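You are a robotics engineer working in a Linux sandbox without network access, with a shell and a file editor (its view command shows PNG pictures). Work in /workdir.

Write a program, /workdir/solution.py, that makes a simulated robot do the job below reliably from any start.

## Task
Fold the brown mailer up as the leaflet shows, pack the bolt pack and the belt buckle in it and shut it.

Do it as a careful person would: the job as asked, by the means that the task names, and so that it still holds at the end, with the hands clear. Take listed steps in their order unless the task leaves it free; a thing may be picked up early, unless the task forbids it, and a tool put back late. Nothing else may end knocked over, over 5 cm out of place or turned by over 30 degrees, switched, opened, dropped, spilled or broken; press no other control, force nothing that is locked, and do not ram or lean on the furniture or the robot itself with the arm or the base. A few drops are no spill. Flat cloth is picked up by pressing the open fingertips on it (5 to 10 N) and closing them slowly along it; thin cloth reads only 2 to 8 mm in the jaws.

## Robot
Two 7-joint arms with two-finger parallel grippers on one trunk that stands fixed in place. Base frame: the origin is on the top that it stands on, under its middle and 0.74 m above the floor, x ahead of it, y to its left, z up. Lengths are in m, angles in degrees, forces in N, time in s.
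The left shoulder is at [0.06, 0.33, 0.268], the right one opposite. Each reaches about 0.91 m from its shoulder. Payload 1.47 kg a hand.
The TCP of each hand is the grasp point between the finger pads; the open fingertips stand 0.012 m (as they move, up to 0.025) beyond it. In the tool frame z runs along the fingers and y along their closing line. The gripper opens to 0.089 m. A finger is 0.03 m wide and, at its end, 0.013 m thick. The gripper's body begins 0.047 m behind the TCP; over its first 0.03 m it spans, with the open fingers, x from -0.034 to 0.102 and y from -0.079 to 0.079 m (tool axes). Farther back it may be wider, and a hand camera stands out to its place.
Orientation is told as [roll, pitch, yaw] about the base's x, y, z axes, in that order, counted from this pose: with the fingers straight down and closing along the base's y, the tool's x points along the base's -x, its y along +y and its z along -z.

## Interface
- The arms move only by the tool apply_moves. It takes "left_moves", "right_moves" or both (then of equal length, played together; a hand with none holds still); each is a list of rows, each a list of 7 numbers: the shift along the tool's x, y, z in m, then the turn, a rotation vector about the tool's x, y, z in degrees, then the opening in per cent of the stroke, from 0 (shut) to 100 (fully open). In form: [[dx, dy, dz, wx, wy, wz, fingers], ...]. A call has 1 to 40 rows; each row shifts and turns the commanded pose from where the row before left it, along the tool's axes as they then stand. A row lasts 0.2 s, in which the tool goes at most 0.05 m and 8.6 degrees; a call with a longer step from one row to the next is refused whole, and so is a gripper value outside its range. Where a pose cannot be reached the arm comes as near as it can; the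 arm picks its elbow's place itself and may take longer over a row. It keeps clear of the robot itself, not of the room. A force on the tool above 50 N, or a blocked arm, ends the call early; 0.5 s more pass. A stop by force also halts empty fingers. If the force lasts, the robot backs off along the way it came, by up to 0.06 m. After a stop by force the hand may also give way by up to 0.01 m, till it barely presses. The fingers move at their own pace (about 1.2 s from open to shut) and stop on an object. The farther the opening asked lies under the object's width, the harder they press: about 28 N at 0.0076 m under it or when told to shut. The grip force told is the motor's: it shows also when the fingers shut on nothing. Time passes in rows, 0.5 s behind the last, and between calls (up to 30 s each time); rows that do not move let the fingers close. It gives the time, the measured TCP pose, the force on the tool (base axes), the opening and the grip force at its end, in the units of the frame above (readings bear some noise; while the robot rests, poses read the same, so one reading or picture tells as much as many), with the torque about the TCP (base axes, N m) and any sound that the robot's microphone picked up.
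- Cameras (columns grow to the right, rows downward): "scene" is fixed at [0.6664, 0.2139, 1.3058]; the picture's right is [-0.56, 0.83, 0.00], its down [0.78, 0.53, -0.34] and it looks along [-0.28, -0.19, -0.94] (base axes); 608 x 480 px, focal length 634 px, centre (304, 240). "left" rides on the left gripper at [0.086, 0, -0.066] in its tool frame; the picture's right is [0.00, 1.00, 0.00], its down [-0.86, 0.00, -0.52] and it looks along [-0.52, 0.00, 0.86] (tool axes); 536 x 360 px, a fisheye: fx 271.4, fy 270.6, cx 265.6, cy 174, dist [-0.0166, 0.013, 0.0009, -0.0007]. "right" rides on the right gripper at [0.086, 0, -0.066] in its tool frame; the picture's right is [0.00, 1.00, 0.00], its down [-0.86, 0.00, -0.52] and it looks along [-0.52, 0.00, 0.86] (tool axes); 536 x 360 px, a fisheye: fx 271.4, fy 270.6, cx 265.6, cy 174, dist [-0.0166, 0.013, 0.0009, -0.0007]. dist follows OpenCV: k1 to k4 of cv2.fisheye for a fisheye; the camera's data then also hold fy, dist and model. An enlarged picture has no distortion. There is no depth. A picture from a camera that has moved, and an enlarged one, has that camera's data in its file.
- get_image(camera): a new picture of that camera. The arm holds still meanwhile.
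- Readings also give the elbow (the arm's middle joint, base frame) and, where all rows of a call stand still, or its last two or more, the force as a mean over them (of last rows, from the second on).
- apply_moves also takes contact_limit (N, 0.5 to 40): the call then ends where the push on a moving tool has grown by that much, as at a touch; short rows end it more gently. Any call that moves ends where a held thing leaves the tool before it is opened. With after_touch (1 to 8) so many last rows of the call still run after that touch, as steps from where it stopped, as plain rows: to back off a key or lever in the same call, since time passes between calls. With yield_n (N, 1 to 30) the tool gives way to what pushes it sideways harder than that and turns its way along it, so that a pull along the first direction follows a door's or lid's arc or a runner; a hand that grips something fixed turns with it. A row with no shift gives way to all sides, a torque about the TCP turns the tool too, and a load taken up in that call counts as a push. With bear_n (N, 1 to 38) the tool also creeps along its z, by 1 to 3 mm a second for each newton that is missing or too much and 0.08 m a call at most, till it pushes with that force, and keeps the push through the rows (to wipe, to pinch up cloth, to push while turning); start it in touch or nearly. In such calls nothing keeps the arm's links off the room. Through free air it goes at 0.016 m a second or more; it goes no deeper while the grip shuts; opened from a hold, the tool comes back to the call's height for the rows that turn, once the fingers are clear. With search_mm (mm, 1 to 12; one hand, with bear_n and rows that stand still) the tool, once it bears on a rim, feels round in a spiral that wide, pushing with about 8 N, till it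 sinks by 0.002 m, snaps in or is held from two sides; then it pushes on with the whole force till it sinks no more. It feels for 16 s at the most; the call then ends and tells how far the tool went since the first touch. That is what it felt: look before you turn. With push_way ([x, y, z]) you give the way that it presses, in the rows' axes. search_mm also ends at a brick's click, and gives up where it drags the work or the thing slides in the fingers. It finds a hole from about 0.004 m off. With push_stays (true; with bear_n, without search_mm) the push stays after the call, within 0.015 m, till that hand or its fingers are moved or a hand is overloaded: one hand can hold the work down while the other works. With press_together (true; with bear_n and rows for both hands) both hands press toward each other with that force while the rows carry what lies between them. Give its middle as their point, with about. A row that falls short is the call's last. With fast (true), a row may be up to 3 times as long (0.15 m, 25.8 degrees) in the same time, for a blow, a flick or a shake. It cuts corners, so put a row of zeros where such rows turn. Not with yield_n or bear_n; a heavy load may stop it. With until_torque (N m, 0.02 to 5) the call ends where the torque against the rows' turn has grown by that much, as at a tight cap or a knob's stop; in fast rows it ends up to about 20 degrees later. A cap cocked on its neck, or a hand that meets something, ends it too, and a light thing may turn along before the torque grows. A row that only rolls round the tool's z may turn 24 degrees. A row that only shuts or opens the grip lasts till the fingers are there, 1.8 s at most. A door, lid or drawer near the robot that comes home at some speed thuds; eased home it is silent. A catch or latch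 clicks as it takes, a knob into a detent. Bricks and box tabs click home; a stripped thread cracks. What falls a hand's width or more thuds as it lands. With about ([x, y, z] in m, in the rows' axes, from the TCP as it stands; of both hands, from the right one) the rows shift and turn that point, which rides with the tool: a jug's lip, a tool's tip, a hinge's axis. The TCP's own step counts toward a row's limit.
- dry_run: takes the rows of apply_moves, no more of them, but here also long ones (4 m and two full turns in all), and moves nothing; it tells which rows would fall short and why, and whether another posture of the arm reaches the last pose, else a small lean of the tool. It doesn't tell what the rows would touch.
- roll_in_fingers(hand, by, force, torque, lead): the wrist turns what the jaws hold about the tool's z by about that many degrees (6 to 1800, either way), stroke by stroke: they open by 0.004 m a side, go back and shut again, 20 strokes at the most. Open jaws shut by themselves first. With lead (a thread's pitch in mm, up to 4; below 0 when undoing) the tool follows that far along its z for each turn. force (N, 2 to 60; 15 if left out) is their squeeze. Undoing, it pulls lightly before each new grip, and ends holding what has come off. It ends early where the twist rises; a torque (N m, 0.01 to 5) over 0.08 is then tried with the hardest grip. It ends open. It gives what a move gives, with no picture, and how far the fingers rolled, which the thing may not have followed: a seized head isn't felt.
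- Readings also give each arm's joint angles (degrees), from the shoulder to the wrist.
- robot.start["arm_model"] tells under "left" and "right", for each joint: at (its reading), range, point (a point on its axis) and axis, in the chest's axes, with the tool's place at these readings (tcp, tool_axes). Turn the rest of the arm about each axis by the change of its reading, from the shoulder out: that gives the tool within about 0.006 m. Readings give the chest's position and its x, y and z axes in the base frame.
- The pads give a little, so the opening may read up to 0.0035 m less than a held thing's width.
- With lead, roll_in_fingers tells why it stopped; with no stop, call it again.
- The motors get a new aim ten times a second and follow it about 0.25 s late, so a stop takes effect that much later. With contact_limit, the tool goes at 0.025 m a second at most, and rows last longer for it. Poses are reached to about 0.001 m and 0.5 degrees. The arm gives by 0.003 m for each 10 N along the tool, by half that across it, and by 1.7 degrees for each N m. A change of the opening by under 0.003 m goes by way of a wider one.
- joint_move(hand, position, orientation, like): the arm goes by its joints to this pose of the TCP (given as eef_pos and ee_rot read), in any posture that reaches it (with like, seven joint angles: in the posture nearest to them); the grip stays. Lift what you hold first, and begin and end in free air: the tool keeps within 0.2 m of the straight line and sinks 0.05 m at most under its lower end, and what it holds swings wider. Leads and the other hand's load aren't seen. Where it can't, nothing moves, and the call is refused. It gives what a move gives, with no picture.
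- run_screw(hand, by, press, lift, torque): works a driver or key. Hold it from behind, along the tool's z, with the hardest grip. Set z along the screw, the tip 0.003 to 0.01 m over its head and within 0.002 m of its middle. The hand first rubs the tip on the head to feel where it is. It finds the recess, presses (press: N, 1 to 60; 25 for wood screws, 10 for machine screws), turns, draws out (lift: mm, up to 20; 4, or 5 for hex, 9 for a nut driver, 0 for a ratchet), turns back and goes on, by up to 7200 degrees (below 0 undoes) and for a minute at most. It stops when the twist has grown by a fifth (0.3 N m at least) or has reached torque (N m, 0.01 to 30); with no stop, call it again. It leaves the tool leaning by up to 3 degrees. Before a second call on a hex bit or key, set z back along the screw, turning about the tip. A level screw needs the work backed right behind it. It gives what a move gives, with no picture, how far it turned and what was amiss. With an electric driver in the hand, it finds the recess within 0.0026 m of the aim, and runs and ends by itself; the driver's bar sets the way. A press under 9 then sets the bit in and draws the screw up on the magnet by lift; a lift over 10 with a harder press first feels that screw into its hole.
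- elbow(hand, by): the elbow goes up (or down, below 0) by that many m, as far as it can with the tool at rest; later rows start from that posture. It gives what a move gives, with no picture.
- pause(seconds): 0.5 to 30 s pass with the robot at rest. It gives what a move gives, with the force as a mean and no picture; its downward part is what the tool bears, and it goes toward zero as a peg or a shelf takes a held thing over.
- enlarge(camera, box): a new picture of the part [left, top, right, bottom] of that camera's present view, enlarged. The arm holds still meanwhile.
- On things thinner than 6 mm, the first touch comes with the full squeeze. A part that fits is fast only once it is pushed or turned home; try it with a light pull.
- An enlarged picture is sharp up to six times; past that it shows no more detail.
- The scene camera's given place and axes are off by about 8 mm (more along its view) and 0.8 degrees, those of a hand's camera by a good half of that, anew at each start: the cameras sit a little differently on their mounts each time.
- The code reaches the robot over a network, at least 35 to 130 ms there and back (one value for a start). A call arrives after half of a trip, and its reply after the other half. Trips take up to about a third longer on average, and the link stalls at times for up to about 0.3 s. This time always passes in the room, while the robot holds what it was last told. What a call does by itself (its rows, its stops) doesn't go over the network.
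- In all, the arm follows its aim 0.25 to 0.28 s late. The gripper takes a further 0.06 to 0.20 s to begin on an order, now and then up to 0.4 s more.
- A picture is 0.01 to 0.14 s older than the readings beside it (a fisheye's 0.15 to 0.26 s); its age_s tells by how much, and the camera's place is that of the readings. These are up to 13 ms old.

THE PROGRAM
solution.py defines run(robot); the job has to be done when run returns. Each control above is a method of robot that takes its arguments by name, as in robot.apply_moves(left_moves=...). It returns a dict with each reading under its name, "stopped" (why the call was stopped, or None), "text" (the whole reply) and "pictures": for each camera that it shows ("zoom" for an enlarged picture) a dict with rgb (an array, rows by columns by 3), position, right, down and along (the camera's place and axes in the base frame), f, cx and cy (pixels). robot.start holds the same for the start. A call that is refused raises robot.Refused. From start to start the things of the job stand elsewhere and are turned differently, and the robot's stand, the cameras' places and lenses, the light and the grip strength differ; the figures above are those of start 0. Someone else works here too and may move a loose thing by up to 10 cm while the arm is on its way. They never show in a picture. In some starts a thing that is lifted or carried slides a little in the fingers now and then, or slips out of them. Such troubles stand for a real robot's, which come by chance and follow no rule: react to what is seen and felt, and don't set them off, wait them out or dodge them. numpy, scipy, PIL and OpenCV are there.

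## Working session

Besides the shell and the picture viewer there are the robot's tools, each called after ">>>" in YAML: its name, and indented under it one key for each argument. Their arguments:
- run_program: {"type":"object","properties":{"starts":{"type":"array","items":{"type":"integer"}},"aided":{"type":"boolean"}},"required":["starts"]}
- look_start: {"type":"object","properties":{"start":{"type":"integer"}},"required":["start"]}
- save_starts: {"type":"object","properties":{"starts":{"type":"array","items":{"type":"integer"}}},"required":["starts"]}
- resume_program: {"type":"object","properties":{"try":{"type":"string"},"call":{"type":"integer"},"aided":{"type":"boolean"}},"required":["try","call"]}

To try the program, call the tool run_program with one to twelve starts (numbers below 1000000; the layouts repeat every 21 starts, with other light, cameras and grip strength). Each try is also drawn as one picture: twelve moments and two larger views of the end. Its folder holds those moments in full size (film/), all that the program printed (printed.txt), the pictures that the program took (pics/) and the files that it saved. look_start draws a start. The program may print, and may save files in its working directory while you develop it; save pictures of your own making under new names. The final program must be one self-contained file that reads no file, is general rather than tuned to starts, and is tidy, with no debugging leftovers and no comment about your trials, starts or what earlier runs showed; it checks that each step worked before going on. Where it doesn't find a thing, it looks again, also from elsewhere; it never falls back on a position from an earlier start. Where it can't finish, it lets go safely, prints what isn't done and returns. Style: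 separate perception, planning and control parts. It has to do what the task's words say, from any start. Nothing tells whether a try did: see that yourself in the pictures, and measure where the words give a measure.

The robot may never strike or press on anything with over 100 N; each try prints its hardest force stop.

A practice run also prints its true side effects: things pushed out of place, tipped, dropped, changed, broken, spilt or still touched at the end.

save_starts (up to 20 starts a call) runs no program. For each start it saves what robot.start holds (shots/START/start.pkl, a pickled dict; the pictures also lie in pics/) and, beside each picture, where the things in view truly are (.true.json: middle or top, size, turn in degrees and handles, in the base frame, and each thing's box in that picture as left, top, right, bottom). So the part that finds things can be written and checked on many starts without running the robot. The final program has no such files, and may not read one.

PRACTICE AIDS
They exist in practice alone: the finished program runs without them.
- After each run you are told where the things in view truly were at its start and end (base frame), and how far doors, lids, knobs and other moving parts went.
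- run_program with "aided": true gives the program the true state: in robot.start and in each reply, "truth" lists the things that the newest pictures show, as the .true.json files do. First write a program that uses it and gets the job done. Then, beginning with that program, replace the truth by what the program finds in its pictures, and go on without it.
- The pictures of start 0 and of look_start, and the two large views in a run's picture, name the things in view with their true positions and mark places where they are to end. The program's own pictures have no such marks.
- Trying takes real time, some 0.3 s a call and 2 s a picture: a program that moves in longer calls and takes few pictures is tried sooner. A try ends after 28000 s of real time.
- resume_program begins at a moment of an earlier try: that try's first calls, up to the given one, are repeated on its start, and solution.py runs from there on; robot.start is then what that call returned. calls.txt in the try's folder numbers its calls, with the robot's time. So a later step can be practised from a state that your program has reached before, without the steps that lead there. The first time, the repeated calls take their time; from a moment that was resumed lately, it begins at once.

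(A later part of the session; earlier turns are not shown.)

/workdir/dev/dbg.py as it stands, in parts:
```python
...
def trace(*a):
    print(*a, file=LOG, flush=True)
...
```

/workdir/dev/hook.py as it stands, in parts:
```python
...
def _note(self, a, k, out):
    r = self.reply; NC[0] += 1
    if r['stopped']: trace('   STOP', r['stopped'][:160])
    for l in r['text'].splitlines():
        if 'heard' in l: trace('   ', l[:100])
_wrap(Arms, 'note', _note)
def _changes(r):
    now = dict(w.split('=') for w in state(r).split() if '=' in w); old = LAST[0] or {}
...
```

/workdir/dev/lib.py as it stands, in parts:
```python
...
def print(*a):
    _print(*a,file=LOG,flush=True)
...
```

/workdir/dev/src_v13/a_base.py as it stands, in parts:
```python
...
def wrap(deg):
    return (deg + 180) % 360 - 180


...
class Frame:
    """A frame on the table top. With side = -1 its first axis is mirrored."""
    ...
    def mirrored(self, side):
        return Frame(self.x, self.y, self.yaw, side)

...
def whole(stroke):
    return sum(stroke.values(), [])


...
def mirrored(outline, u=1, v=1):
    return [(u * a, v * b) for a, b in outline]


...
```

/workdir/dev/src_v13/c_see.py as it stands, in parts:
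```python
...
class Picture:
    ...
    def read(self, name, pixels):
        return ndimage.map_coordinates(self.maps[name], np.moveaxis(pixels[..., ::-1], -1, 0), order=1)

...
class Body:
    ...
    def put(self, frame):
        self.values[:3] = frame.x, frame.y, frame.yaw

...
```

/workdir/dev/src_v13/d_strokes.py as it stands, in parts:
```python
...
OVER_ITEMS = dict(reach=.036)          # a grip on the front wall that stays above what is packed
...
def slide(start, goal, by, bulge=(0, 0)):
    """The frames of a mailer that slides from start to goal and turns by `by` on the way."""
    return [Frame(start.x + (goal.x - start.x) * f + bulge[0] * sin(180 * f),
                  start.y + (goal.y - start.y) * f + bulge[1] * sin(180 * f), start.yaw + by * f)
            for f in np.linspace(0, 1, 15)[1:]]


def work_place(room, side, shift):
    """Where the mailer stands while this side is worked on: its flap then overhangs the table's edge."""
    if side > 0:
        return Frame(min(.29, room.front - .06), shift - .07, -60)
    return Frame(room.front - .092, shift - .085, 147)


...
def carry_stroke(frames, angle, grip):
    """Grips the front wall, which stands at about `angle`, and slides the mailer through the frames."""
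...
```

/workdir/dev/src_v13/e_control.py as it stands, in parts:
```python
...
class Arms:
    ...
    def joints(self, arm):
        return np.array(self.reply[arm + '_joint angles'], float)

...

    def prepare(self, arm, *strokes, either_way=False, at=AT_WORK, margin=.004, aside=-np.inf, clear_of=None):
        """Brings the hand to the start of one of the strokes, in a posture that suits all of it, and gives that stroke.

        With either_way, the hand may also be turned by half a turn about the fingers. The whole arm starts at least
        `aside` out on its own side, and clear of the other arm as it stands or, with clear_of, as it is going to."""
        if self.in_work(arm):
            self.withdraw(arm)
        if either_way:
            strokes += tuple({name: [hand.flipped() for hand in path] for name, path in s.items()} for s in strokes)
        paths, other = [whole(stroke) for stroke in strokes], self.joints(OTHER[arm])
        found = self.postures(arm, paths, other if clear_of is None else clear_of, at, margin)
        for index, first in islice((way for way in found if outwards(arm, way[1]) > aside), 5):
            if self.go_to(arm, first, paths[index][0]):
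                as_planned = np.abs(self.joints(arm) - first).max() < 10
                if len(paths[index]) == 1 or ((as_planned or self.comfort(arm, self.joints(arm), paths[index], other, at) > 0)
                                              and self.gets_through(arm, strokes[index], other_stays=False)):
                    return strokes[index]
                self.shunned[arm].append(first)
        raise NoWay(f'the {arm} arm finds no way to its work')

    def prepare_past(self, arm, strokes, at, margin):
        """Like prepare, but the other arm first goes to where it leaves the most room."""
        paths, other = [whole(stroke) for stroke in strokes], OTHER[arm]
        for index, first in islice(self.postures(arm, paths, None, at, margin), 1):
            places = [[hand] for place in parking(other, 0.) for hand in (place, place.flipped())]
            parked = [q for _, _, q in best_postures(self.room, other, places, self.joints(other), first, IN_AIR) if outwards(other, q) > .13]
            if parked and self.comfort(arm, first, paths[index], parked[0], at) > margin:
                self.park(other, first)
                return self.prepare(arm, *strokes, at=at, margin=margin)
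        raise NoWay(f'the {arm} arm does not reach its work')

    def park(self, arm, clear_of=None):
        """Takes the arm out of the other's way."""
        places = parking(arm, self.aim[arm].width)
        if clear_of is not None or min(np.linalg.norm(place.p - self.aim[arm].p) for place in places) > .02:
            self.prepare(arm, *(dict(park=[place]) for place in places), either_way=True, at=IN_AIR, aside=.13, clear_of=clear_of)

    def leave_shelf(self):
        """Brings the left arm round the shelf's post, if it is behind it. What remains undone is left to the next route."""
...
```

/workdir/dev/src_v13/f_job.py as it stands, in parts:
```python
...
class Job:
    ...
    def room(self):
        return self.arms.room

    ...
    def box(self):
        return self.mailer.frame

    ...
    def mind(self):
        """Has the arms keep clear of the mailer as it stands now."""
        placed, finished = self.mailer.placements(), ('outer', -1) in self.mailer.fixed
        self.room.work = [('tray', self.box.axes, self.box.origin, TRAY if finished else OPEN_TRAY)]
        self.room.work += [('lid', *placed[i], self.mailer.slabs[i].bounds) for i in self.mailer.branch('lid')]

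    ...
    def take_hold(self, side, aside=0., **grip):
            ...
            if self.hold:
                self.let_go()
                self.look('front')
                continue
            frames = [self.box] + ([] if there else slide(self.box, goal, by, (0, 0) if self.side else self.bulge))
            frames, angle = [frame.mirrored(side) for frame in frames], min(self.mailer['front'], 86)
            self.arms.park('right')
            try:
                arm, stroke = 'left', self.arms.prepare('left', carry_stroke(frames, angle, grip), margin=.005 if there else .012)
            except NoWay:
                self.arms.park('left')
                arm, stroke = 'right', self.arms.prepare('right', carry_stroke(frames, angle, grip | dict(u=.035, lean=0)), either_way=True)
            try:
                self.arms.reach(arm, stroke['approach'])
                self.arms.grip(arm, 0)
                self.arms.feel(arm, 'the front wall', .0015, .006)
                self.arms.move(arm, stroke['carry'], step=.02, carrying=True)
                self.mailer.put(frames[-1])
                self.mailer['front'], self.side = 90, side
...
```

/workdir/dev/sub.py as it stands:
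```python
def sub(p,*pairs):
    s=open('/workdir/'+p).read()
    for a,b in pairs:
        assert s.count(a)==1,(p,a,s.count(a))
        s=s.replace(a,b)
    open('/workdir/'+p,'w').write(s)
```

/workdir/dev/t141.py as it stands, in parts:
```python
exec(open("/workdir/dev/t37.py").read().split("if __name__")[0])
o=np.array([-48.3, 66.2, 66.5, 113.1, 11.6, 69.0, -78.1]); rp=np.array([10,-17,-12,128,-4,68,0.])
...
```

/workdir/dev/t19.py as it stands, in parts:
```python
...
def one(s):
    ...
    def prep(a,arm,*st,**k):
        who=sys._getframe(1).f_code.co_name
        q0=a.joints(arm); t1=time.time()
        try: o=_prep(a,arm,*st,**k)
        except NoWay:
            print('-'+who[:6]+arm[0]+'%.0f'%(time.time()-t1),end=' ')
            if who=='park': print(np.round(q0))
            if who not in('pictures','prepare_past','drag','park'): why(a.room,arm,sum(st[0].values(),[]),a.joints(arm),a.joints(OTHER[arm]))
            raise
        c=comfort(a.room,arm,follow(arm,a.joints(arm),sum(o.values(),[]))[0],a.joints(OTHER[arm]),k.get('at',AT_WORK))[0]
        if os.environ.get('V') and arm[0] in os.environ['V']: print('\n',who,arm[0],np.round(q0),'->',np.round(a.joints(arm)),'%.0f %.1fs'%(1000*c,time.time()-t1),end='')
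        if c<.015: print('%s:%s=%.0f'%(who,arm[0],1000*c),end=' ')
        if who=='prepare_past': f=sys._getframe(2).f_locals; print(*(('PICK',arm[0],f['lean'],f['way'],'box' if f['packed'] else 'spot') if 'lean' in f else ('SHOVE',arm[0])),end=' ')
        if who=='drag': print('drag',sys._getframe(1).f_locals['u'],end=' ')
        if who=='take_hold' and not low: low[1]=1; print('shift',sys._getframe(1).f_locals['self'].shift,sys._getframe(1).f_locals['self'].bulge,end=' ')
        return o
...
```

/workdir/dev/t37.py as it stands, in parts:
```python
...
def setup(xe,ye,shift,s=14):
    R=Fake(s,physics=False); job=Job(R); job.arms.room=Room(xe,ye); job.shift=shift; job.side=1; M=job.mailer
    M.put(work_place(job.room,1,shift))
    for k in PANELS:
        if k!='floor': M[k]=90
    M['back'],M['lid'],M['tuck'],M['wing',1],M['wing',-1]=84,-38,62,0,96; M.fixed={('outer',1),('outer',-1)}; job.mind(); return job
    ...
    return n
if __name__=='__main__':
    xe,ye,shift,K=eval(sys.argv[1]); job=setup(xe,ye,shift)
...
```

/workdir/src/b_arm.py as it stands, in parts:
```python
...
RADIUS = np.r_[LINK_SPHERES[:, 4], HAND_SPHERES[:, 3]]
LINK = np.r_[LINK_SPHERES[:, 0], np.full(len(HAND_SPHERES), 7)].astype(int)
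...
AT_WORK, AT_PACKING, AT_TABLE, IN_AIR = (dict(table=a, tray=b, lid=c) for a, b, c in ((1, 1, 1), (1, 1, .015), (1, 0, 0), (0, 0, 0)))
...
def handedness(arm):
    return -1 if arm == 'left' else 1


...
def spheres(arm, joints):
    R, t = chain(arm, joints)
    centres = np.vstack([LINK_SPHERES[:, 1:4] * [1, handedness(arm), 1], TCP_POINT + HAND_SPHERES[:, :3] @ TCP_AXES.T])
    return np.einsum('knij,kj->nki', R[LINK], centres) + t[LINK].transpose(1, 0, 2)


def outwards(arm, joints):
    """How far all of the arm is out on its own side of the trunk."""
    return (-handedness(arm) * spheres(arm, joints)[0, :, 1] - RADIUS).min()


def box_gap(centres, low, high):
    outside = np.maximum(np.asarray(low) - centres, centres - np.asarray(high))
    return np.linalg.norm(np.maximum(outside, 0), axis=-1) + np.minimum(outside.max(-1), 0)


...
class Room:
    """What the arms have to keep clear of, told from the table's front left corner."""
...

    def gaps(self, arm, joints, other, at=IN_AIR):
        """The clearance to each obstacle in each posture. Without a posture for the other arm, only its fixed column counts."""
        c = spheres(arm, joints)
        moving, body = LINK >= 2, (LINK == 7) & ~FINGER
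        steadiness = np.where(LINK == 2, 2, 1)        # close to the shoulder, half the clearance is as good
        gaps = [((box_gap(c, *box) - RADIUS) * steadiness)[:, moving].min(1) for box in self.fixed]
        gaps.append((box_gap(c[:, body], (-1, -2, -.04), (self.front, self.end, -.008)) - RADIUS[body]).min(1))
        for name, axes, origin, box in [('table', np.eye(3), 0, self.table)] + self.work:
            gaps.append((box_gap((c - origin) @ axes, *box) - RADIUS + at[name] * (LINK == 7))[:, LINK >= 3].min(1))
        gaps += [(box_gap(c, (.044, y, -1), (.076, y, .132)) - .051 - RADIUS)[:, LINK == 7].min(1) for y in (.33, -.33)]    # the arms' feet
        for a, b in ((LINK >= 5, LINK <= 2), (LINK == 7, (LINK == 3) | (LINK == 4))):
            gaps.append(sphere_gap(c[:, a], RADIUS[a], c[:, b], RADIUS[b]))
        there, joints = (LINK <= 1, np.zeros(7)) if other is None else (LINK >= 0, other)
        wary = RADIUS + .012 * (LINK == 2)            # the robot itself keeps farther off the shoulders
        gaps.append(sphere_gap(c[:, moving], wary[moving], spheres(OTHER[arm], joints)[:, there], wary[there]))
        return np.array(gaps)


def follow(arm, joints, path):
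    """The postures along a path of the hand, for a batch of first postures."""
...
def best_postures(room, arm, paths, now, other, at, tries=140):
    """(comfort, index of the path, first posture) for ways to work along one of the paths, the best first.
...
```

```bash
cd /workdir; export OMP_NUM_THREADS=1 OPENBLAS_NUM_THREADS=1; cp dev/src_v13/b_arm.py src/b_arm.py; cat > dev/t143.py <<'E'
exec(open("/workdir/dev/t37.py").read().split("if __name__")[0])
rp=np.array([10,-17,-12,128,-4,68,0.])
def one(a):
    xe,ye,shift=a; job=setup(xe,ye,shift,0); room=job.room; out='%.2f %.2f %.2f'%a
    for side,grip in ((1,{}),(1,dict(lean=4)),(1,OVER_ITEMS),(-1,{})):
        job.mailer.put(work_place(room,side,shift)); job.mind()
        path=whole(carry_stroke([job.box.mirrored(side)],86,grip))
        W=best_postures(room,'left',[path],np.array([-45,-24,45,126,18,73,-8.]),rp,AT_WORK)
        er=lambda q:(box_gap(spheres('left',q),*room.fixed[0])-RADIUS)[:,LINK==3].min()
        G=[w for w in W if er(w[2])>.09 and w[0]>.005]
        f=lambda w:'%2.0f/%3.0f[%4.0f%4.0f%4.0f]'%(1000*w[0],1000*er(w[2]),*w[2][:3])
        out+=' | '+f(W[0])+(' =' +' '*19 if G and G[0] is W[0] else ' '+(f(G[0]) if G else 'NONE'+' '*16))
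    return out
for o in Pool(2).imap(one,[(x,y,s) for x,y in ((.32,.39),(.37,.39),(.37,.44),(.37,.49),(.37,.54)) for s in (0,.02,.04,.06)]): print(o)
E
python3 dev/t143.py; grep -n "def holder" -A8 src/d_strokes.py
```

```text
0.32 0.39 0.00 | 23/134[ -20 -33  83] =                    | 39/100[  33  32  59] =                    | 21/132[ -19 -32  81] =                    | 18/115[ -15 -28  72] =                   
0.32 0.39 0.02 | 12/132[ -15 -34  76] =                    | 37/ 88[  29  29  62] 33/ 95[  22  37  74] | 16/131[ -14 -34  75] =                    | 11/107[  -8 -27  65] =                   
0.32 0.39 0.04 | 11/100[  -6 -25  70] =                    | 31/ 75[  24  25  65] 29/127[ -53 -25 115] | 14/101[  -4 -26  69] =                    | 15/ 16[  70 -10  10]  6/114[  -3  75 105]
0.32 0.39 0.06 |  3/ 98[   1 -26  62] NONE                 | 26/ 62[  19  22  68] 24/144[   2 -45  71] |  3/133[  -6 -37  63] NONE                 | 15/116[  -1 -32  51] =                   
0.37 0.39 0.00 | 23/165[ -28 -29  85] =                    | 40/ 94[  31  32  57] =                    | 23/164[ -26 -29  84] =                    | 26/ 66[  49   0  22] 17/220[  -4 -56  76]
0.37 0.39 0.02 | 22/173[ -23 -32  78] =                    | 40/ 82[  27  29  60] 37/171[ -62 -31 118] | 20/168[ -21 -31  77] =                    | 22/ 61[  69  -3  -0] 13/206[   2 -51  71]
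0.37 0.39 0.04 | 18/166[ -18 -31  72] =                    | 39/ 71[  22  26  62] 31/158[ -60 -27 117] | 15/154[ -14 -27  70] =                    | 12/139[ -17 -22  61] =                   
0.37 0.39 0.06 | 17/ 57[  -4  62 104]  9/126[  -3 -20  62] | 40/ 62[   6  48  89] 28/204[  -6 -47  74] | 16/ 52[  -5  60 106] 12/129[  -2 -21  61] |  7/120[  -5 -19  49] =                   
0.37 0.44 0.00 | 23/199[ -28 -29  85] =                    | 40/144[  31  32  57] =                    | 23/197[ -26 -29  84] =                    | 26/106[  49   0  22] =                   
0.37 0.44 0.02 | 22/205[ -23 -32  78] =                    | 40/132[  27  29  60] =                    | 20/200[ -21 -31  77] =                    | 22/ 99[  69  -3  -0] =                   
0.37 0.44 0.04 | 18/196[ -18 -31  72] =                    | 39/121[  22  26  62] =                    | 15/184[ -14 -27  70] =                    | 18/ 77[ -75   8 147] 19/ 91[  73  -6  -5]
0.37 0.44 0.06 | 17/ 96[  -4  62 104] =                    | 40/108[   6  48  89] =                    | 16/ 91[  -5  60 106] =                    | 16/ 58[ -72  14 144] 11/ 97[  52 -10  10]
0.37 0.49 0.00 | 40/ 47[ -35  50 106] 23/238[ -28 -29  85] | 40/194[  31  32  57] =                    | 40/ 50[ -32  58 107] 23/236[ -26 -29  84] | 26/151[  49   0  22] =                   
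0.37 0.49 0.02 | 40/ 53[ -32  77 106] 22/243[ -23 -32  78] | 40/182[  27  29  60] =                    | 40/ 54[ -31  78 108] 20/237[ -21 -31  77] | 22/143[  69  -3  -0] =                   
0.37 0.49 0.04 | 34/ 39[ -36  82 107] 18/232[ -18 -31  72] | 39/ 63[ -32  41 105] 39/171[  22  26  62] | 35/ 40[ -35  82 109] 15/221[ -14 -27  70] | 18/121[ -75   8 147] =                   
0.37 0.49 0.06 | 17/140[  -4  62 104] =                    | 40/ 48[ -37  44 108] 40/157[   6  48  89] | 16/135[  -5  60 106] =                    | 16/102[ -72  14 144] =                   
0.37 0.54 0.00 | 40/ 96[ -35  50 106] =                    | 40/244[  31  32  57] =                    | 40/ 94[ -36  50 108] =                    | 39/ 53[ -51  53 109] 26/198[  49   0  22]
0.37 0.54 0.02 | 39/ 80[ -40  52 109] 40/ 95[ -32  77 106] | 40/232[  27  29  60] =                    | 40/ 77[ -41  53 111] 40/ 96[ -31  78 108] | 34/ 37[ -48  79 107] 22/189[  69  -3  -0]
0.37 0.54 0.04 | 33/ 64[ -49  50 114] 18/272[ -18 -31  72] | 39/113[ -32  41 105] =                    | 33/ 61[ -49  52 116] 15/261[ -14 -27  70] | 29/ 31[ -50  95 107] 18/168[ -75   8 147]
0.37 0.54 0.06 | 27/ 41[ -54  56 116] 17/186[  -4  62 104] | 40/ 97[ -37  44 108] =                    | 29/ 43[ -50  63 115] 16/182[  -5  60 106] | 16/148[ -72  14 144] =                   
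99:def holder(box, angle, width=0., u=-.046, reach=.028, lean=22):
100-    """The hand that holds the mailer by its front wall and leans away from the side that is worked on."""
101-    return box.hand(on_front_wall(u, angle, reach), slant(180 - angle) * cos(lean) - U * sin(lean), -U, width)
102-
103-
104-def carry_stroke(frames, angle, grip):
105-    """Grips the front wall, which stands at about `angle`, and slides the mailer through the frames."""
106-    start = holder(frames[0], 86, .05, **grip).shifted(frames[0].axes @ (0, -.04 * cos(angle), 0))
107-    end = holder(frames[-1], 86, .04, **grip)
```

```bash
cd /workdir; export OMP_NUM_THREADS=1 OPENBLAS_NUM_THREADS=1; python3 - <<'E'
exec(open('dev/sub.py').read())
sub('dev/t143.py',("G=[w for w in W if er(w[2])>.09 and w[0]>.005]","G=[w for w in W if ((box_gap(spheres('left',w[2]),(room.front-.2,room.end-.015,-1),(2,2,2))-RADIUS)[:,LINK==3]>0).all() and w[0]>.005]"))
E
python3 dev/t143.py
```

```text
0.32 0.39 0.00 | 23/134[ -20 -33  83] =                    | 39/100[  33  32  59] =                    | 21/132[ -19 -32  81] =                    | 18/115[ -15 -28  72] =                   
0.32 0.39 0.02 | 12/132[ -15 -34  76] =                    | 37/ 88[  29  29  62] =                    | 16/131[ -14 -34  75] =                    | 11/107[  -8 -27  65] =                   
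0.32 0.39 0.04 | 11/100[  -6 -25  70] =                    | 31/ 75[  24  25  65] =                    | 14/101[  -4 -26  69] =                    | 15/ 16[  70 -10  10] =                   
0.32 0.39 0.06 |  3/ 98[   1 -26  62] NONE                 | 26/ 62[  19  22  68] =                    |  3/133[  -6 -37  63] NONE                 | 15/116[  -1 -32  51] =                   
0.37 0.39 0.00 | 23/165[ -28 -29  85] =                    | 40/ 94[  31  32  57] =                    | 23/164[ -26 -29  84] =                    | 26/ 66[  49   0  22] =                   
0.37 0.39 0.02 | 22/173[ -23 -32  78] =                    | 40/ 82[  27  29  60] =                    | 20/168[ -21 -31  77] =                    | 22/ 61[  69  -3  -0] =                   
0.37 0.39 0.04 | 18/166[ -18 -31  72] =                    | 39/ 71[  22  26  62] =                    | 15/154[ -14 -27  70] =                    | 12/139[ -17 -22  61] =                   
0.37 0.39 0.06 | 17/ 57[  -4  62 104]  9/126[  -3 -20  62] | 40/ 62[   6  48  89] =                    | 16/ 52[  -5  60 106] 12/129[  -2 -21  61] |  7/120[  -5 -19  49] =                   
0.37 0.44 0.00 | 23/199[ -28 -29  85] =                    | 40/144[  31  32  57] =                    | 23/197[ -26 -29  84] =                    | 26/106[  49   0  22] =                   
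0.37 0.44 0.02 | 22/205[ -23 -32  78] =                    | 40/132[  27  29  60] =                    | 20/200[ -21 -31  77] =                    | 22/ 99[  69  -3  -0] =                   
0.37 0.44 0.04 | 18/196[ -18 -31  72] =                    | 39/121[  22  26  62] =                    | 15/184[ -14 -27  70] =                    | 18/ 77[ -75   8 147] =                   
0.37 0.44 0.06 | 17/ 96[  -4  62 104] =                    | 40/108[   6  48  89] =                    | 16/ 91[  -5  60 106] =                    | 16/ 58[ -72  14 144] =                   
0.37 0.49 0.00 | 40/ 47[ -35  50 106] =                    | 40/194[  31  32  57] =                    | 40/ 50[ -32  58 107] =                    | 26/151[  49   0  22] =                   
0.37 0.49 0.02 | 40/ 53[ -32  77 106] 22/243[ -23 -32  78] | 40/182[  27  29  60] =                    | 40/ 54[ -31  78 108] 20/237[ -21 -31  77] | 22/143[  69  -3  -0] =                   
0.37 0.49 0.04 | 34/ 39[ -36  82 107] 18/232[ -18 -31  72] | 39/ 63[ -32  41 105] =                    | 35/ 40[ -35  82 109] 15/221[ -14 -27  70] | 18/121[ -75   8 147] =                   
0.37 0.49 0.06 | 17/140[  -4  62 104] =                    | 40/ 48[ -37  44 108] =                    | 16/135[  -5  60 106] =                    | 16/102[ -72  14 144] =                   
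0.37 0.54 0.00 | 40/ 96[ -35  50 106] =                    | 40/244[  31  32  57] =                    | 40/ 94[ -36  50 108] =                    | 39/ 53[ -51  53 109] =                   
0.37 0.54 0.02 | 39/ 80[ -40  52 109] =                    | 40/232[  27  29  60] =                    | 40/ 77[ -41  53 111] =                    | 34/ 37[ -48  79 107] 22/189[  69  -3  -0]
0.37 0.54 0.04 | 33/ 64[ -49  50 114] =                    | 39/113[ -32  41 105] =                    | 33/ 61[ -49  52 116] =                    | 29/ 31[ -50  95 107] 18/168[ -75   8 147]
0.37 0.54 0.06 | 27/ 41[ -54  56 116] 17/186[  -4  62 104] | 40/ 97[ -37  44 108] =                    | 29/ 43[ -50  63 115] 16/182[  -5  60 106] | 16/148[ -72  14 144] =                   
```

```bash
cd /workdir; export OMP_NUM_THREADS=1 OPENBLAS_NUM_THREADS=1; python3 - <<'E'
exec(open('dev/sub.py').read())
sub('src/b_arm.py',
('''    def gaps(self, arm, joints, other, at=IN_AIR):''',
'''    def elbow_clear(self, joints):
        """Whether the left elbow stays so far from the shelf's post that no swing to or from this posture brings it there."""
        gaps = box_gap(spheres('left', joints)[0], *self.fixed[0]) - RADIUS
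        return gaps[LINK == 3].min() > min(.09, self.end - .35)

    def gaps(self, arm, joints, other, at=IN_AIR):'''))
sub('src/e_control.py',
("margin=.004, aside=-np.inf, clear_of=None):","margin=.004, suits=None, clear_of=None):"),
('''        With either_way, the hand may also be turned by half a turn about the fingers. The whole arm starts at least
        `aside` out on its own side, and clear of the other arm as it stands or, with clear_of, as it is going to."""''',
'''        With either_way, the hand may also be turned by half a turn about the fingers. The posture passes the test
        `suits`, and is clear of the other arm as it stands or, with clear_of, as it is going to."""'''),
("if outwards(arm, way[1]) > aside), 5):","if not suits or suits(way[1])), 5):"),
('''            self.prepare(arm, *(dict(park=[place]) for place in places), either_way=True, at=IN_AIR, aside=.13, clear_of=clear_of)
''','''            self.prepare(arm, *(dict(park=[place]) for place in places), either_way=True, at=IN_AIR,
                         suits=partial(out_of_the_way, arm), clear_of=clear_of)
'''),
('''            parked = [q for _, _, q in best_postures(self.room, other, places, self.joints(other), first, IN_AIR) if outwards(other, q) > .13]
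''','''            found = best_postures(self.room, other, places, self.joints(other), first, IN_AIR)
            parked = [posture for _, _, posture in found if out_of_the_way(other, posture)]
'''))
sub('src/b_arm.py',
('''def outwards(arm, joints):
    """How far all of the arm is out on its own side of the trunk."""
    return (-handedness(arm) * spheres(arm, joints)[0, :, 1] - RADIUS).min()
''','''def out_of_the_way(arm, joints):
    """Whether all of the arm is well out on its own side of the trunk."""
    return (-handedness(arm) * spheres(arm, joints)[0, :, 1] - RADIUS).min() > .13
'''))
sub('src/f_job.py',
('''                arm, stroke = 'left', self.arms.prepare('left', carry_stroke(frames, angle, grip), margin=.005 if there else .012)
''','''                arm, stroke = 'left', self.arms.prepare('left', carry_stroke(frames, angle, grip),
                                                        margin=.005 if there else .012, suits=self.room.elbow_clear)
'''))
sub('dev/t19.py',("        if c<.015: print","        er=lambda q:1000*(box_gap(spheres('left',q),*a.room.fixed[0])-RADIUS)[:,LINK==3].min()\n        if arm=='left' and R.t>60:\n            for tag,q in (('from',q0),('to',a.joints(arm))):\n                if not a.room.elbow_clear(q) and spheres('left',q)[0,14,0]>.15: print('ELBOW',tag,who,'%.0f'%er(q),np.round(q[:4]),end=' ')\n        if c<.015: print"))
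E
grep -n "outwards" src/*.py dev/hook.py dev/t19.py dev/t38.py dev/t37.py dev/fake.py; timeout 570 python3 dev/t19.py "[0,13,16,9,11,12,14,17,19,20]"
```

```text
0 t=649 cpu=39 gap=0.016 drag -0.125 shift 0.02 (0.06, -0.02) ELBOW from park 70 [-29.  41. 103. 140.] PICK l 0 1 box PICK l 0 1 box The mailer is folded, packed and shut.
13 t=640 cpu=39 gap=0.008 drag -0.125 shift 0.04 (0.06, -0.05) ELBOW from park 56 [-31.  51. 106. 143.] PICK l 0 1 box PICK l 0 1 box The mailer is folded, packed and shut.
16 t=675 cpu=50 gap=0.018 drag -0.125 shift 0 (0.06, -0.02) ELBOW from park 87 [-20.  50. 100. 135.] ELBOW from park 77 [-25.  90. 107. 155.] PICK l 0 1 box PICK r 20 1 spot PICK r 0 1 box The mailer is folded, packed and shut.
9 t=707 cpu=55 gap=0.018 drag -0.125 shift 0 (0.06, -0.02) ELBOW from park 86 [-40.  48. 110. 155.] PICK r -20 -1 spot PICK l 0 1 box PICK l 0 1 spot PICK r 0 1 box ELBOW from park 83 [-40.  51. 111. 155.] The mailer is folded, packed and shut.
11 t=731 cpu=62 gap=0.018 drag -0.125 shift 0 (0.06, -0.02) ELBOW from park 86 [-40.  48. 110. 155.] SHOVE l PICK r -20 1 spot PICK l 0 1 box PICK r 0 1 spot PICK r 0 1 box ELBOW from park 83 [-40.  51. 111. 155.] The mailer is folded, packed and shut.
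12 t=711 cpu=60 gap=0.018 drag -0.125 shift 0 (0.06, -0.02) ELBOW from park 86 [-40.  48. 110. 155.] PICK l 20 1 spot PICK l 0 1 box PICK l 0 -1 spot PICK r 0 1 box ELBOW from park 83 [-40.  51. 111. 155.] The mailer is folded, packed and shut.
14 t=671 cpu=45 gap=0.016 drag -0.125 shift 0 (0.06, -0.02) ELBOW from park 86 [-40.  48. 110. 155.] PICK l 0 1 box PICK l 0 -1 spot PICK r 0 1 box ELBOW from park 83 [-40.  51. 111. 155.] The mailer is folded, packed and shut.
17 t=647 cpu=40 gap=0.008 drag -0.125 shift 0.04 (0.06, -0.02) PICK l 0 1 box PICK l 0 1 box The mailer is folded, packed and shut.
19 t=684 cpu=46 gap=0.018 -dragr0 drag 0.125 drag 0 shift 0 (0.06, -0.02) ELBOW from park 86 [-40.  48. 110. 155.] PICK l 0 1 box PICK l 0 1 spot PICK r 0 1 box ELBOW from park 83 [-40.  51. 111. 155.] The mailer is folded, packed and shut.
20 t=679 cpu=46 gap=0.018 drag -0.125 shift 0 (0.06, -0.02) ELBOW from park 86 [-40.  48. 110. 155.] PICK l 0 1 box PICK l 0 1 spot PICK r 0 1 box ELBOW from park 83 [-40.  51. 111. 155.] The mailer is folded, packed and shut.
```

```bash
cd /workdir; export OMP_NUM_THREADS=1 OPENBLAS_NUM_THREADS=1; python3 - <<'E'
exec(open('dev/sub.py').read())
sub('src/b_arm.py',("min(.09, self.end - .35)","min(.13, self.end - .36)"))
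sub('dev/t143.py',("((box_gap(spheres('left',w[2]),(room.front-.2,room.end-.015,-1),(2,2,2))-RADIUS)[:,LINK==3]>0).all()","room.elbow_clear(w[2])"))
E
python3 dev/t143.py
```

```text
0.32 0.39 0.00 | 23/134[ -20 -33  83] =                    | 39/100[  33  32  59] =                    | 21/132[ -19 -32  81] =                    | 18/115[ -15 -28  72] =                   
0.32 0.39 0.02 | 12/132[ -15 -34  76] =                    | 37/ 88[  29  29  62] =                    | 16/131[ -14 -34  75] =                    | 11/107[  -8 -27  65] =                   
0.32 0.39 0.04 | 11/100[  -6 -25  70] =                    | 31/ 75[  24  25  65] =                    | 14/101[  -4 -26  69] =                    | 15/ 16[  70 -10  10]  6/114[  -3  75 105]
0.32 0.39 0.06 |  3/ 98[   1 -26  62] NONE                 | 26/ 62[  19  22  68] =                    |  3/133[  -6 -37  63] NONE                 | 15/116[  -1 -32  51] =                   
0.37 0.39 0.00 | 23/165[ -28 -29  85] =                    | 40/ 94[  31  32  57] =                    | 23/164[ -26 -29  84] =                    | 26/ 66[  49   0  22] =                   
0.37 0.39 0.02 | 22/173[ -23 -32  78] =                    | 40/ 82[  27  29  60] =                    | 20/168[ -21 -31  77] =                    | 22/ 61[  69  -3  -0] =                   
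0.37 0.39 0.04 | 18/166[ -18 -31  72] =                    | 39/ 71[  22  26  62] =                    | 15/154[ -14 -27  70] =                    | 12/139[ -17 -22  61] =                   
0.37 0.39 0.06 | 17/ 57[  -4  62 104] =                    | 40/ 62[   6  48  89] =                    | 16/ 52[  -5  60 106] =                    |  7/120[  -5 -19  49] =                   
0.37 0.44 0.00 | 23/199[ -28 -29  85] =                    | 40/144[  31  32  57] =                    | 23/197[ -26 -29  84] =                    | 26/106[  49   0  22] =                   
0.37 0.44 0.02 | 22/205[ -23 -32  78] =                    | 40/132[  27  29  60] =                    | 20/200[ -21 -31  77] =                    | 22/ 99[  69  -3  -0] =                   
0.37 0.44 0.04 | 18/196[ -18 -31  72] =                    | 39/121[  22  26  62] =                    | 15/184[ -14 -27  70] =                    | 18/ 77[ -75   8 147] 19/ 88[  82  -7 -13]
0.37 0.44 0.06 | 17/ 96[  -4  62 104] =                    | 40/108[   6  48  89] =                    | 16/ 91[  -5  60 106] =                    | 16/ 58[ -72  14 144] 17/ 82[  76 -10 -10]
0.37 0.49 0.00 | 40/ 47[ -35  50 106] 23/238[ -28 -29  85] | 40/194[  31  32  57] =                    | 40/ 50[ -32  58 107] 23/236[ -26 -29  84] | 26/151[  49   0  22] =                   
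0.37 0.49 0.02 | 40/ 53[ -32  77 106] 22/243[ -23 -32  78] | 40/182[  27  29  60] =                    | 40/ 54[ -31  78 108] 20/237[ -21 -31  77] | 22/143[  69  -3  -0] =                   
0.37 0.49 0.04 | 34/ 39[ -36  82 107] 18/232[ -18 -31  72] | 39/ 63[ -32  41 105] 39/171[  22  26  62] | 35/ 40[ -35  82 109] 15/221[ -14 -27  70] | 18/121[ -75   8 147] 19/130[  82  -7 -13]
0.37 0.49 0.06 | 17/140[  -4  62 104] =                    | 40/ 48[ -37  44 108] 40/157[   6  48  89] | 16/135[  -5  60 106] =                    | 16/102[ -72  14 144] 11/136[  52 -10  10]
0.37 0.54 0.00 | 40/ 96[ -35  50 106] 23/279[ -28 -29  85] | 40/244[  31  32  57] =                    | 40/ 94[ -36  50 108] 34/130[ -22  93 107] | 39/ 53[ -51  53 109] 26/198[  49   0  22]
0.37 0.54 0.02 | 39/ 80[ -40  52 109] 22/283[ -23 -32  78] | 40/232[  27  29  60] =                    | 40/ 77[ -41  53 111] 20/277[ -21 -31  77] | 34/ 37[ -48  79 107] 22/189[  69  -3  -0]
0.37 0.54 0.04 | 33/ 64[ -49  50 114] 18/272[ -18 -31  72] | 39/113[ -32  41 105] 39/221[  22  26  62] | 33/ 61[ -49  52 116] 15/261[ -14 -27  70] | 29/ 31[ -50  95 107] 18/168[ -75   8 147]
0.37 0.54 0.06 | 27/ 41[ -54  56 116] 17/186[  -4  62 104] | 40/ 97[ -37  44 108] 40/206[   6  48  89] | 29/ 43[ -50  63 115] 16/182[  -5  60 106] | 16/148[ -72  14 144] =                   
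```

```bash
cd /workdir; export OMP_NUM_THREADS=1 OPENBLAS_NUM_THREADS=1; sed -i 's/min(.13, self.end - .36)/min(.15, self.end - .36)/' src/b_arm.py; timeout 575 python3 dev/t19.py "[0,13,16,9,11,12,14,17,19,20,2,4,7,8,15,18]" | sed 's/The mailer is folded, packed and shut./OK/'
```

```text
0 t=649 cpu=43 gap=0.016 drag -0.125 shift 0.02 (0.06, -0.02) ELBOW from park 70 [-29.  41. 103. 140.] PICK l 0 1 box PICK l 0 1 box OK
13 t=640 cpu=42 gap=0.008 drag -0.125 shift 0.04 (0.06, -0.05) ELBOW from park 57 [-37.  38. 109. 144.] PICK l 0 1 box PICK l 0 1 box OK
16 t=679 cpu=50 gap=0.018 drag -0.125 shift 0 (0.06, -0.02) PICK l 0 1 box PICK r 20 1 spot PICK r 0 1 box OK
9 t=706 cpu=56 gap=0.018 drag -0.125 shift 0 (0.06, -0.02) ELBOW from park 133 [-22.  45.  99. 136.] PICK r -20 -1 spot PICK l 0 1 box PICK l 0 1 spot PICK r 0 1 box OK
11 t=730 cpu=57 gap=0.018 drag -0.125 shift 0 (0.06, -0.02) ELBOW from park 135 [-20.  50. 100. 135.] SHOVE l PICK r -20 1 spot PICK l 0 1 box PICK r 0 1 spot PICK r 0 1 box OK
12 t=709 cpu=55 gap=0.018 drag -0.125 shift 0 (0.06, -0.02) ELBOW from park 133 [-22.  45.  99. 136.] PICK l 20 1 spot PICK l 0 1 box PICK l 0 -1 spot PICK r 0 1 box OK
14 t=670 cpu=44 gap=0.016 drag -0.125 shift 0 (0.06, -0.02) ELBOW from park 133 [-22.  45.  99. 136.] PICK l 0 1 box PICK l 0 -1 spot PICK r 0 1 box OK
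17 t=643 cpu=38 gap=0.008 drag -0.125 shift 0.04 (0.06, -0.02) ELBOW from park 104 [-33.  47. 106. 143.] PICK l 0 1 box PICK l 0 1 box OK
19 t=682 cpu=45 gap=0.018 -dragr0 drag 0.125 drag 0 shift 0 (0.06, -0.02) ELBOW from park 133 [-22.  45.  99. 136.] PICK l 0 1 box PICK l 0 1 spot PICK r 0 1 box OK
20 t=679 cpu=46 gap=0.018 drag -0.125 shift 0 (0.06, -0.02) ELBOW from park 133 [-22.  45.  99. 136.] PICK l 0 1 box PICK l 0 1 spot PICK r 0 1 box OK
2 t=696 cpu=57 gap=0.017 drag -0.125 shift 0 (0.06, -0.02) ELBOW from park 38 [-21.  48.  99. 136.] PICK r 0 -1 spot PICK l 0 1 box PICK r -50 1 spot PICK r 0 1 box OK
4 t=667 cpu=50 gap=0.020 -picturr0 -picturr0 -picturr0 -picturr0 -picturr0 -picturr0 -picturr0 -picturr0 drag -0.125 shift 0 (0.06, -0.02) ELBOW from park 38 [-21.  48.  99. 136.] prepare_past:r=15 PICK r -20 -1 spot PICK l 0 1 box PICK r 0 1 box OK
7 t=675 cpu=53 gap=0.015 -picturr0 -picturr0 -picturr0 -picturr0 drag -0.125 shift 0 (0.06, -0.02) ELBOW from park 38 [-21.  48.  99. 136.] PICK l 0 1 box prepare_past:l=15 SHOVE l PICK r 0 1 box OK
8 t=698 cpu=59 gap=0.020 -picturr0 -picturr0 -picturr0 -picturr0 -dragr0 drag 0.125 drag 0 shift 0 (0.06, -0.02) ELBOW from park 38 [-21.  48.  99. 136.] prepare_past:r=15 PICK r 20 1 spot PICK l 0 1 box PICK l -35 -1 spot PICK r 0 1 box OK
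15 t=668 cpu=43 gap=0.018 -picturr0 drag 0 shift 0 (0.06, -0.02) ELBOW from park 84 [-23.  40.  99. 136.] PICK r -20 1 spot PICK l 0 1 box PICK r 0 1 box OK
18 t=697 cpu=80 gap=0.006 -picturr0 -picturr0 -picturr0 -picturr0 drag 0 shift 0 (0.06, -0.02) ELBOW from park 38 [-21.  47.  99. 136.] PICK l 0 1 box prepare_past:l=6 SHOVE l PICK l 0 1 spot PICK r 0 1 box OK
```

```bash
cd /workdir; export OMP_NUM_THREADS=1 OPENBLAS_NUM_THREADS=1; cat > dev/t144.py <<'E'
exec(open("/workdir/dev/t37.py").read().split("if __name__")[0])
rp=np.array([10,-17,-12,128,-4,68,0.])
def one(a):
    xe,ye,shift,y0,bulge=a; room=Room(xe,ye); out='%.2f %.2f %.2f y%.2f'%a[:4]
    box=Frame(xe-.066,y0,50); goal=work_place(room,1,shift); frames=[f.mirrored(1) for f in [box]+slide(box,goal,wrap(goal.yaw-box.yaw),bulge)]
    path=whole(carry_stroke(frames,72,dict(lean=4)))
    er=lambda q:1000*(box_gap(spheres('left',q),*room.fixed[0])-RADIUS)[:,LINK==3].min(); seen=[]
    for c,i,q in best_postures(room,'left',[path],np.array([-45,-24,45,126,18,73,-8.]),rp,AT_WORK):
        T=follow('left',q,path)[0][:,0]
        if c<.012 or any(np.abs(T[-1]-s).max()<15 for s in seen): continue
        seen.append(T[-1]); out+='\n    %2.0f start %3.0f end %3.0f min %3.0f'%(1000*c,er(q),er(T[-1]),er(T))+' %s %s'%(np.round(q),np.round(T[-1]))
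        if len(seen)>3: break
    return out
for o in Pool(2).imap(one,[(.37,.44,0,-.045,(.06,-.02)),(.37,.49,.04,.04,(.06,-.05)),(.37,.49,.02,.014,(.06,-.02)),(.37,.39,0,-.05,(.06,-.05)),(.32,.39,0,-.11,(.06,-.02))]): print(o)
E
python3 dev/t144.py; python3 - <<'E'
import glob,numpy as np
n=0
for f in sorted(glob.glob('/workdir/runs/0[67]*/joints.txt')):
    for l in open(f):
        w=l.split(); v=np.array(w[3:],float)
        if w[1]=='l' and v[1]>30 and 92<v[2]<112 and 130<v[3]<146 and 150<v[-1]<330: n+=1; print(f.split('/')[-2],int(f.split('start')[1].split('/')[0])%21,v[:4].round(),v[7:11].round(),v[14:18].round(),v[21:23]) if v[21]>.02 or v[22]<.028 else 0
print(n)
E
```

```text
0.37 0.44 0.00 y-0.04
    40 start 111 end  40 min  40 [  8.  44.  66. 101. -44.  71. -41.] [ -20.   46.   99.  135.  -58.   66. -127.]
    40 start 112 end  59 min  59 [  3.  58.  80.  99. -58.  82. -34.] [ -16.   62.  101.  134.  -68.   79. -121.]
    40 start 124 end  82 min  73 [  3.  76.  95.  98. -74.  98. -29.] [ -12.   78.  105.  133.  -77.   94. -117.]
    29 start 121 end  41 min  41 [ 17.  34.  52. 102. -31.  65. -49.] [ -25.   30.  100.  137.  -44.   55. -136.]
0.37 0.49 0.04 y0.04
    40 start 106 end  59 min  59 [-14.  38.  78. 119. -43.  67. -43.] [ -30.   49.  106.  143.  -58.   68. -128.]
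    40 start 101 end  75 min  75 [-16.  58.  90. 117. -60.  82. -33.] [ -25.   65.  106.  141.  -68.   82. -122.]
    40 start 116 end  99 min  83 [-14.  81. 101. 115. -75. 101. -27.] [ -19.   83.  108.  140.  -77.   98. -117.]
    32 start 207 end 165 min 165 [ 24.  52.  58.  84. 135. -75. 138.] [ 10.  47.  87. 121. 122. -69.  64.]
0.37 0.49 0.02 y0.01
    40 start 133 end  73 min  73 [ -1.  31.  66. 115. -34.  62. -49.] [ -29.   39.  103.  140.  -51.   60. -132.]
    40 start 118 end  79 min  79 [ -9.  48.  81. 113. -51.  74. -38.] [ -23.   56.  103.  138.  -63.   74. -124.]
    40 start 126 end 102 min  94 [-10.  71.  94. 111. -69.  92. -29.] [ -17.   75.  105.  137.  -74.   91. -118.]
    35 start 141 end 122 min  99 [ -6.  90. 105. 110. -82. 109. -25.] [ -12.   90.  109.  136.  -81.  105. -116.]
0.37 0.39 0.00 y-0.05
    14 start 116 end  66 min  66 [ 63.  24.  -2. 103.  -2.  59. -68.] [  47.   -5.   24.  140.   -4.   41. -166.]
    13 start 195 end  92 min  92 [ 55.  67.  24.  35. 156. -87. 119.] [ 34.  29.  52. 108. 146. -56.  41.]
0.32 0.39 0.00 y-0.11
    19 start 132 end  30 min  30 [ 67.  30.   2.  93.  -3.  62. -60.] [  48.   -7.   27.  142.   -3.   42. -163.]
    16 start 139 end  25 min  25 [ 77.  30. -11.  93.   4.  63. -65.] [  64.   -6.   11.  142.   -6.   42. -161.]
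    13 start 135 end  82 min  82 [ 18.  62.  78.  89. -59.  85. -29.] [ -14.   63.  102.  136.  -68.   80. -117.]
    20 start 160 end 118 min 104 [ 19.  92. 107.  87. -90. 113. -23.] [  -4.   93.  110.  134.  -84.  109. -111.]
062_start70 7 [-18.  81. 108. 136.] [-22.  92. 105. 154.] [-23.  87. 105. 154.] [0.027 0.046]
55
```

```bash
cd /workdir; python3 - <<'E'
exec(open('dev/sub.py').read())
sub('dev/hook.py',("        if 'heard' in l: trace('   ', l[:100])\n","        if 'heard' in l: trace('   ', l[:100])\n        elif ':' not in l and l.strip(): trace('   TEXT t%.0f' % r['t'], l[:160])\n"))
E
rm -rf dev/src_v14; cp -r src dev/src_v14; cat dev/mk.sh; sh dev/mk.sh e0; python3 -m py_compile solution.py; cat dev/dbg.py | head -20
```

```text
#!/bin/bash
cd /workdir; cat src/[a-f]_*.py dev/dbg.py dev/states.py dev/hook.py dev/$1.py > solution.py


LOG = open('log.txt', 'w')
np.set_printoptions(precision=4, suppress=True, linewidth=200)
def trace(*a):
    print(*a, file=LOG, flush=True)
def truth(r, name):
    for t in r.get('truth', []):
        if t['name'] == name: return t
SHORT = lambda n: ''.join(w[0] for w in n.replace('brown mailer ', '').split())
def state(r):
    m = truth(r, 'brown mailer')
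    return 't%.0f ' % r.get('t', 0) + (f"M{m['centre']} y{m['yaw']:.0f} t{m['tilt']} " if m else '') + ' '.join(f"{SHORT(t['name'])}={t['now']:.0f}" for t in sorted(r.get('truth', []), key=lambda t: t['name']) if 'now' in t and abs(t['now']) > 0.9 and 'mailer' in t['name'])
def true_frame(r):
    m = truth(r, 'brown mailer'); return Frame(*m['centre'][:2], m['yaw'])
CAM = {}
def zoom(robot, X, rad):
    if not CAM: CAM.update(robot.start['pictures']['scene'] if 'scene' in robot.start.get('pictures', {}) else robot.get_image(camera='scene')['pictures']['scene'])
    p = CAM; d = np.array(X) - p['position']; z = d @ p['along']
    c = np.array([p['cx'] + p['f'] * (d @ p['right']) / z, p['cy'] + p['f'] * (d @ p['down']) / z]); h = min(239, rad * p['f'] / np.linalg.norm(d)); w = h * 608 / 480
```

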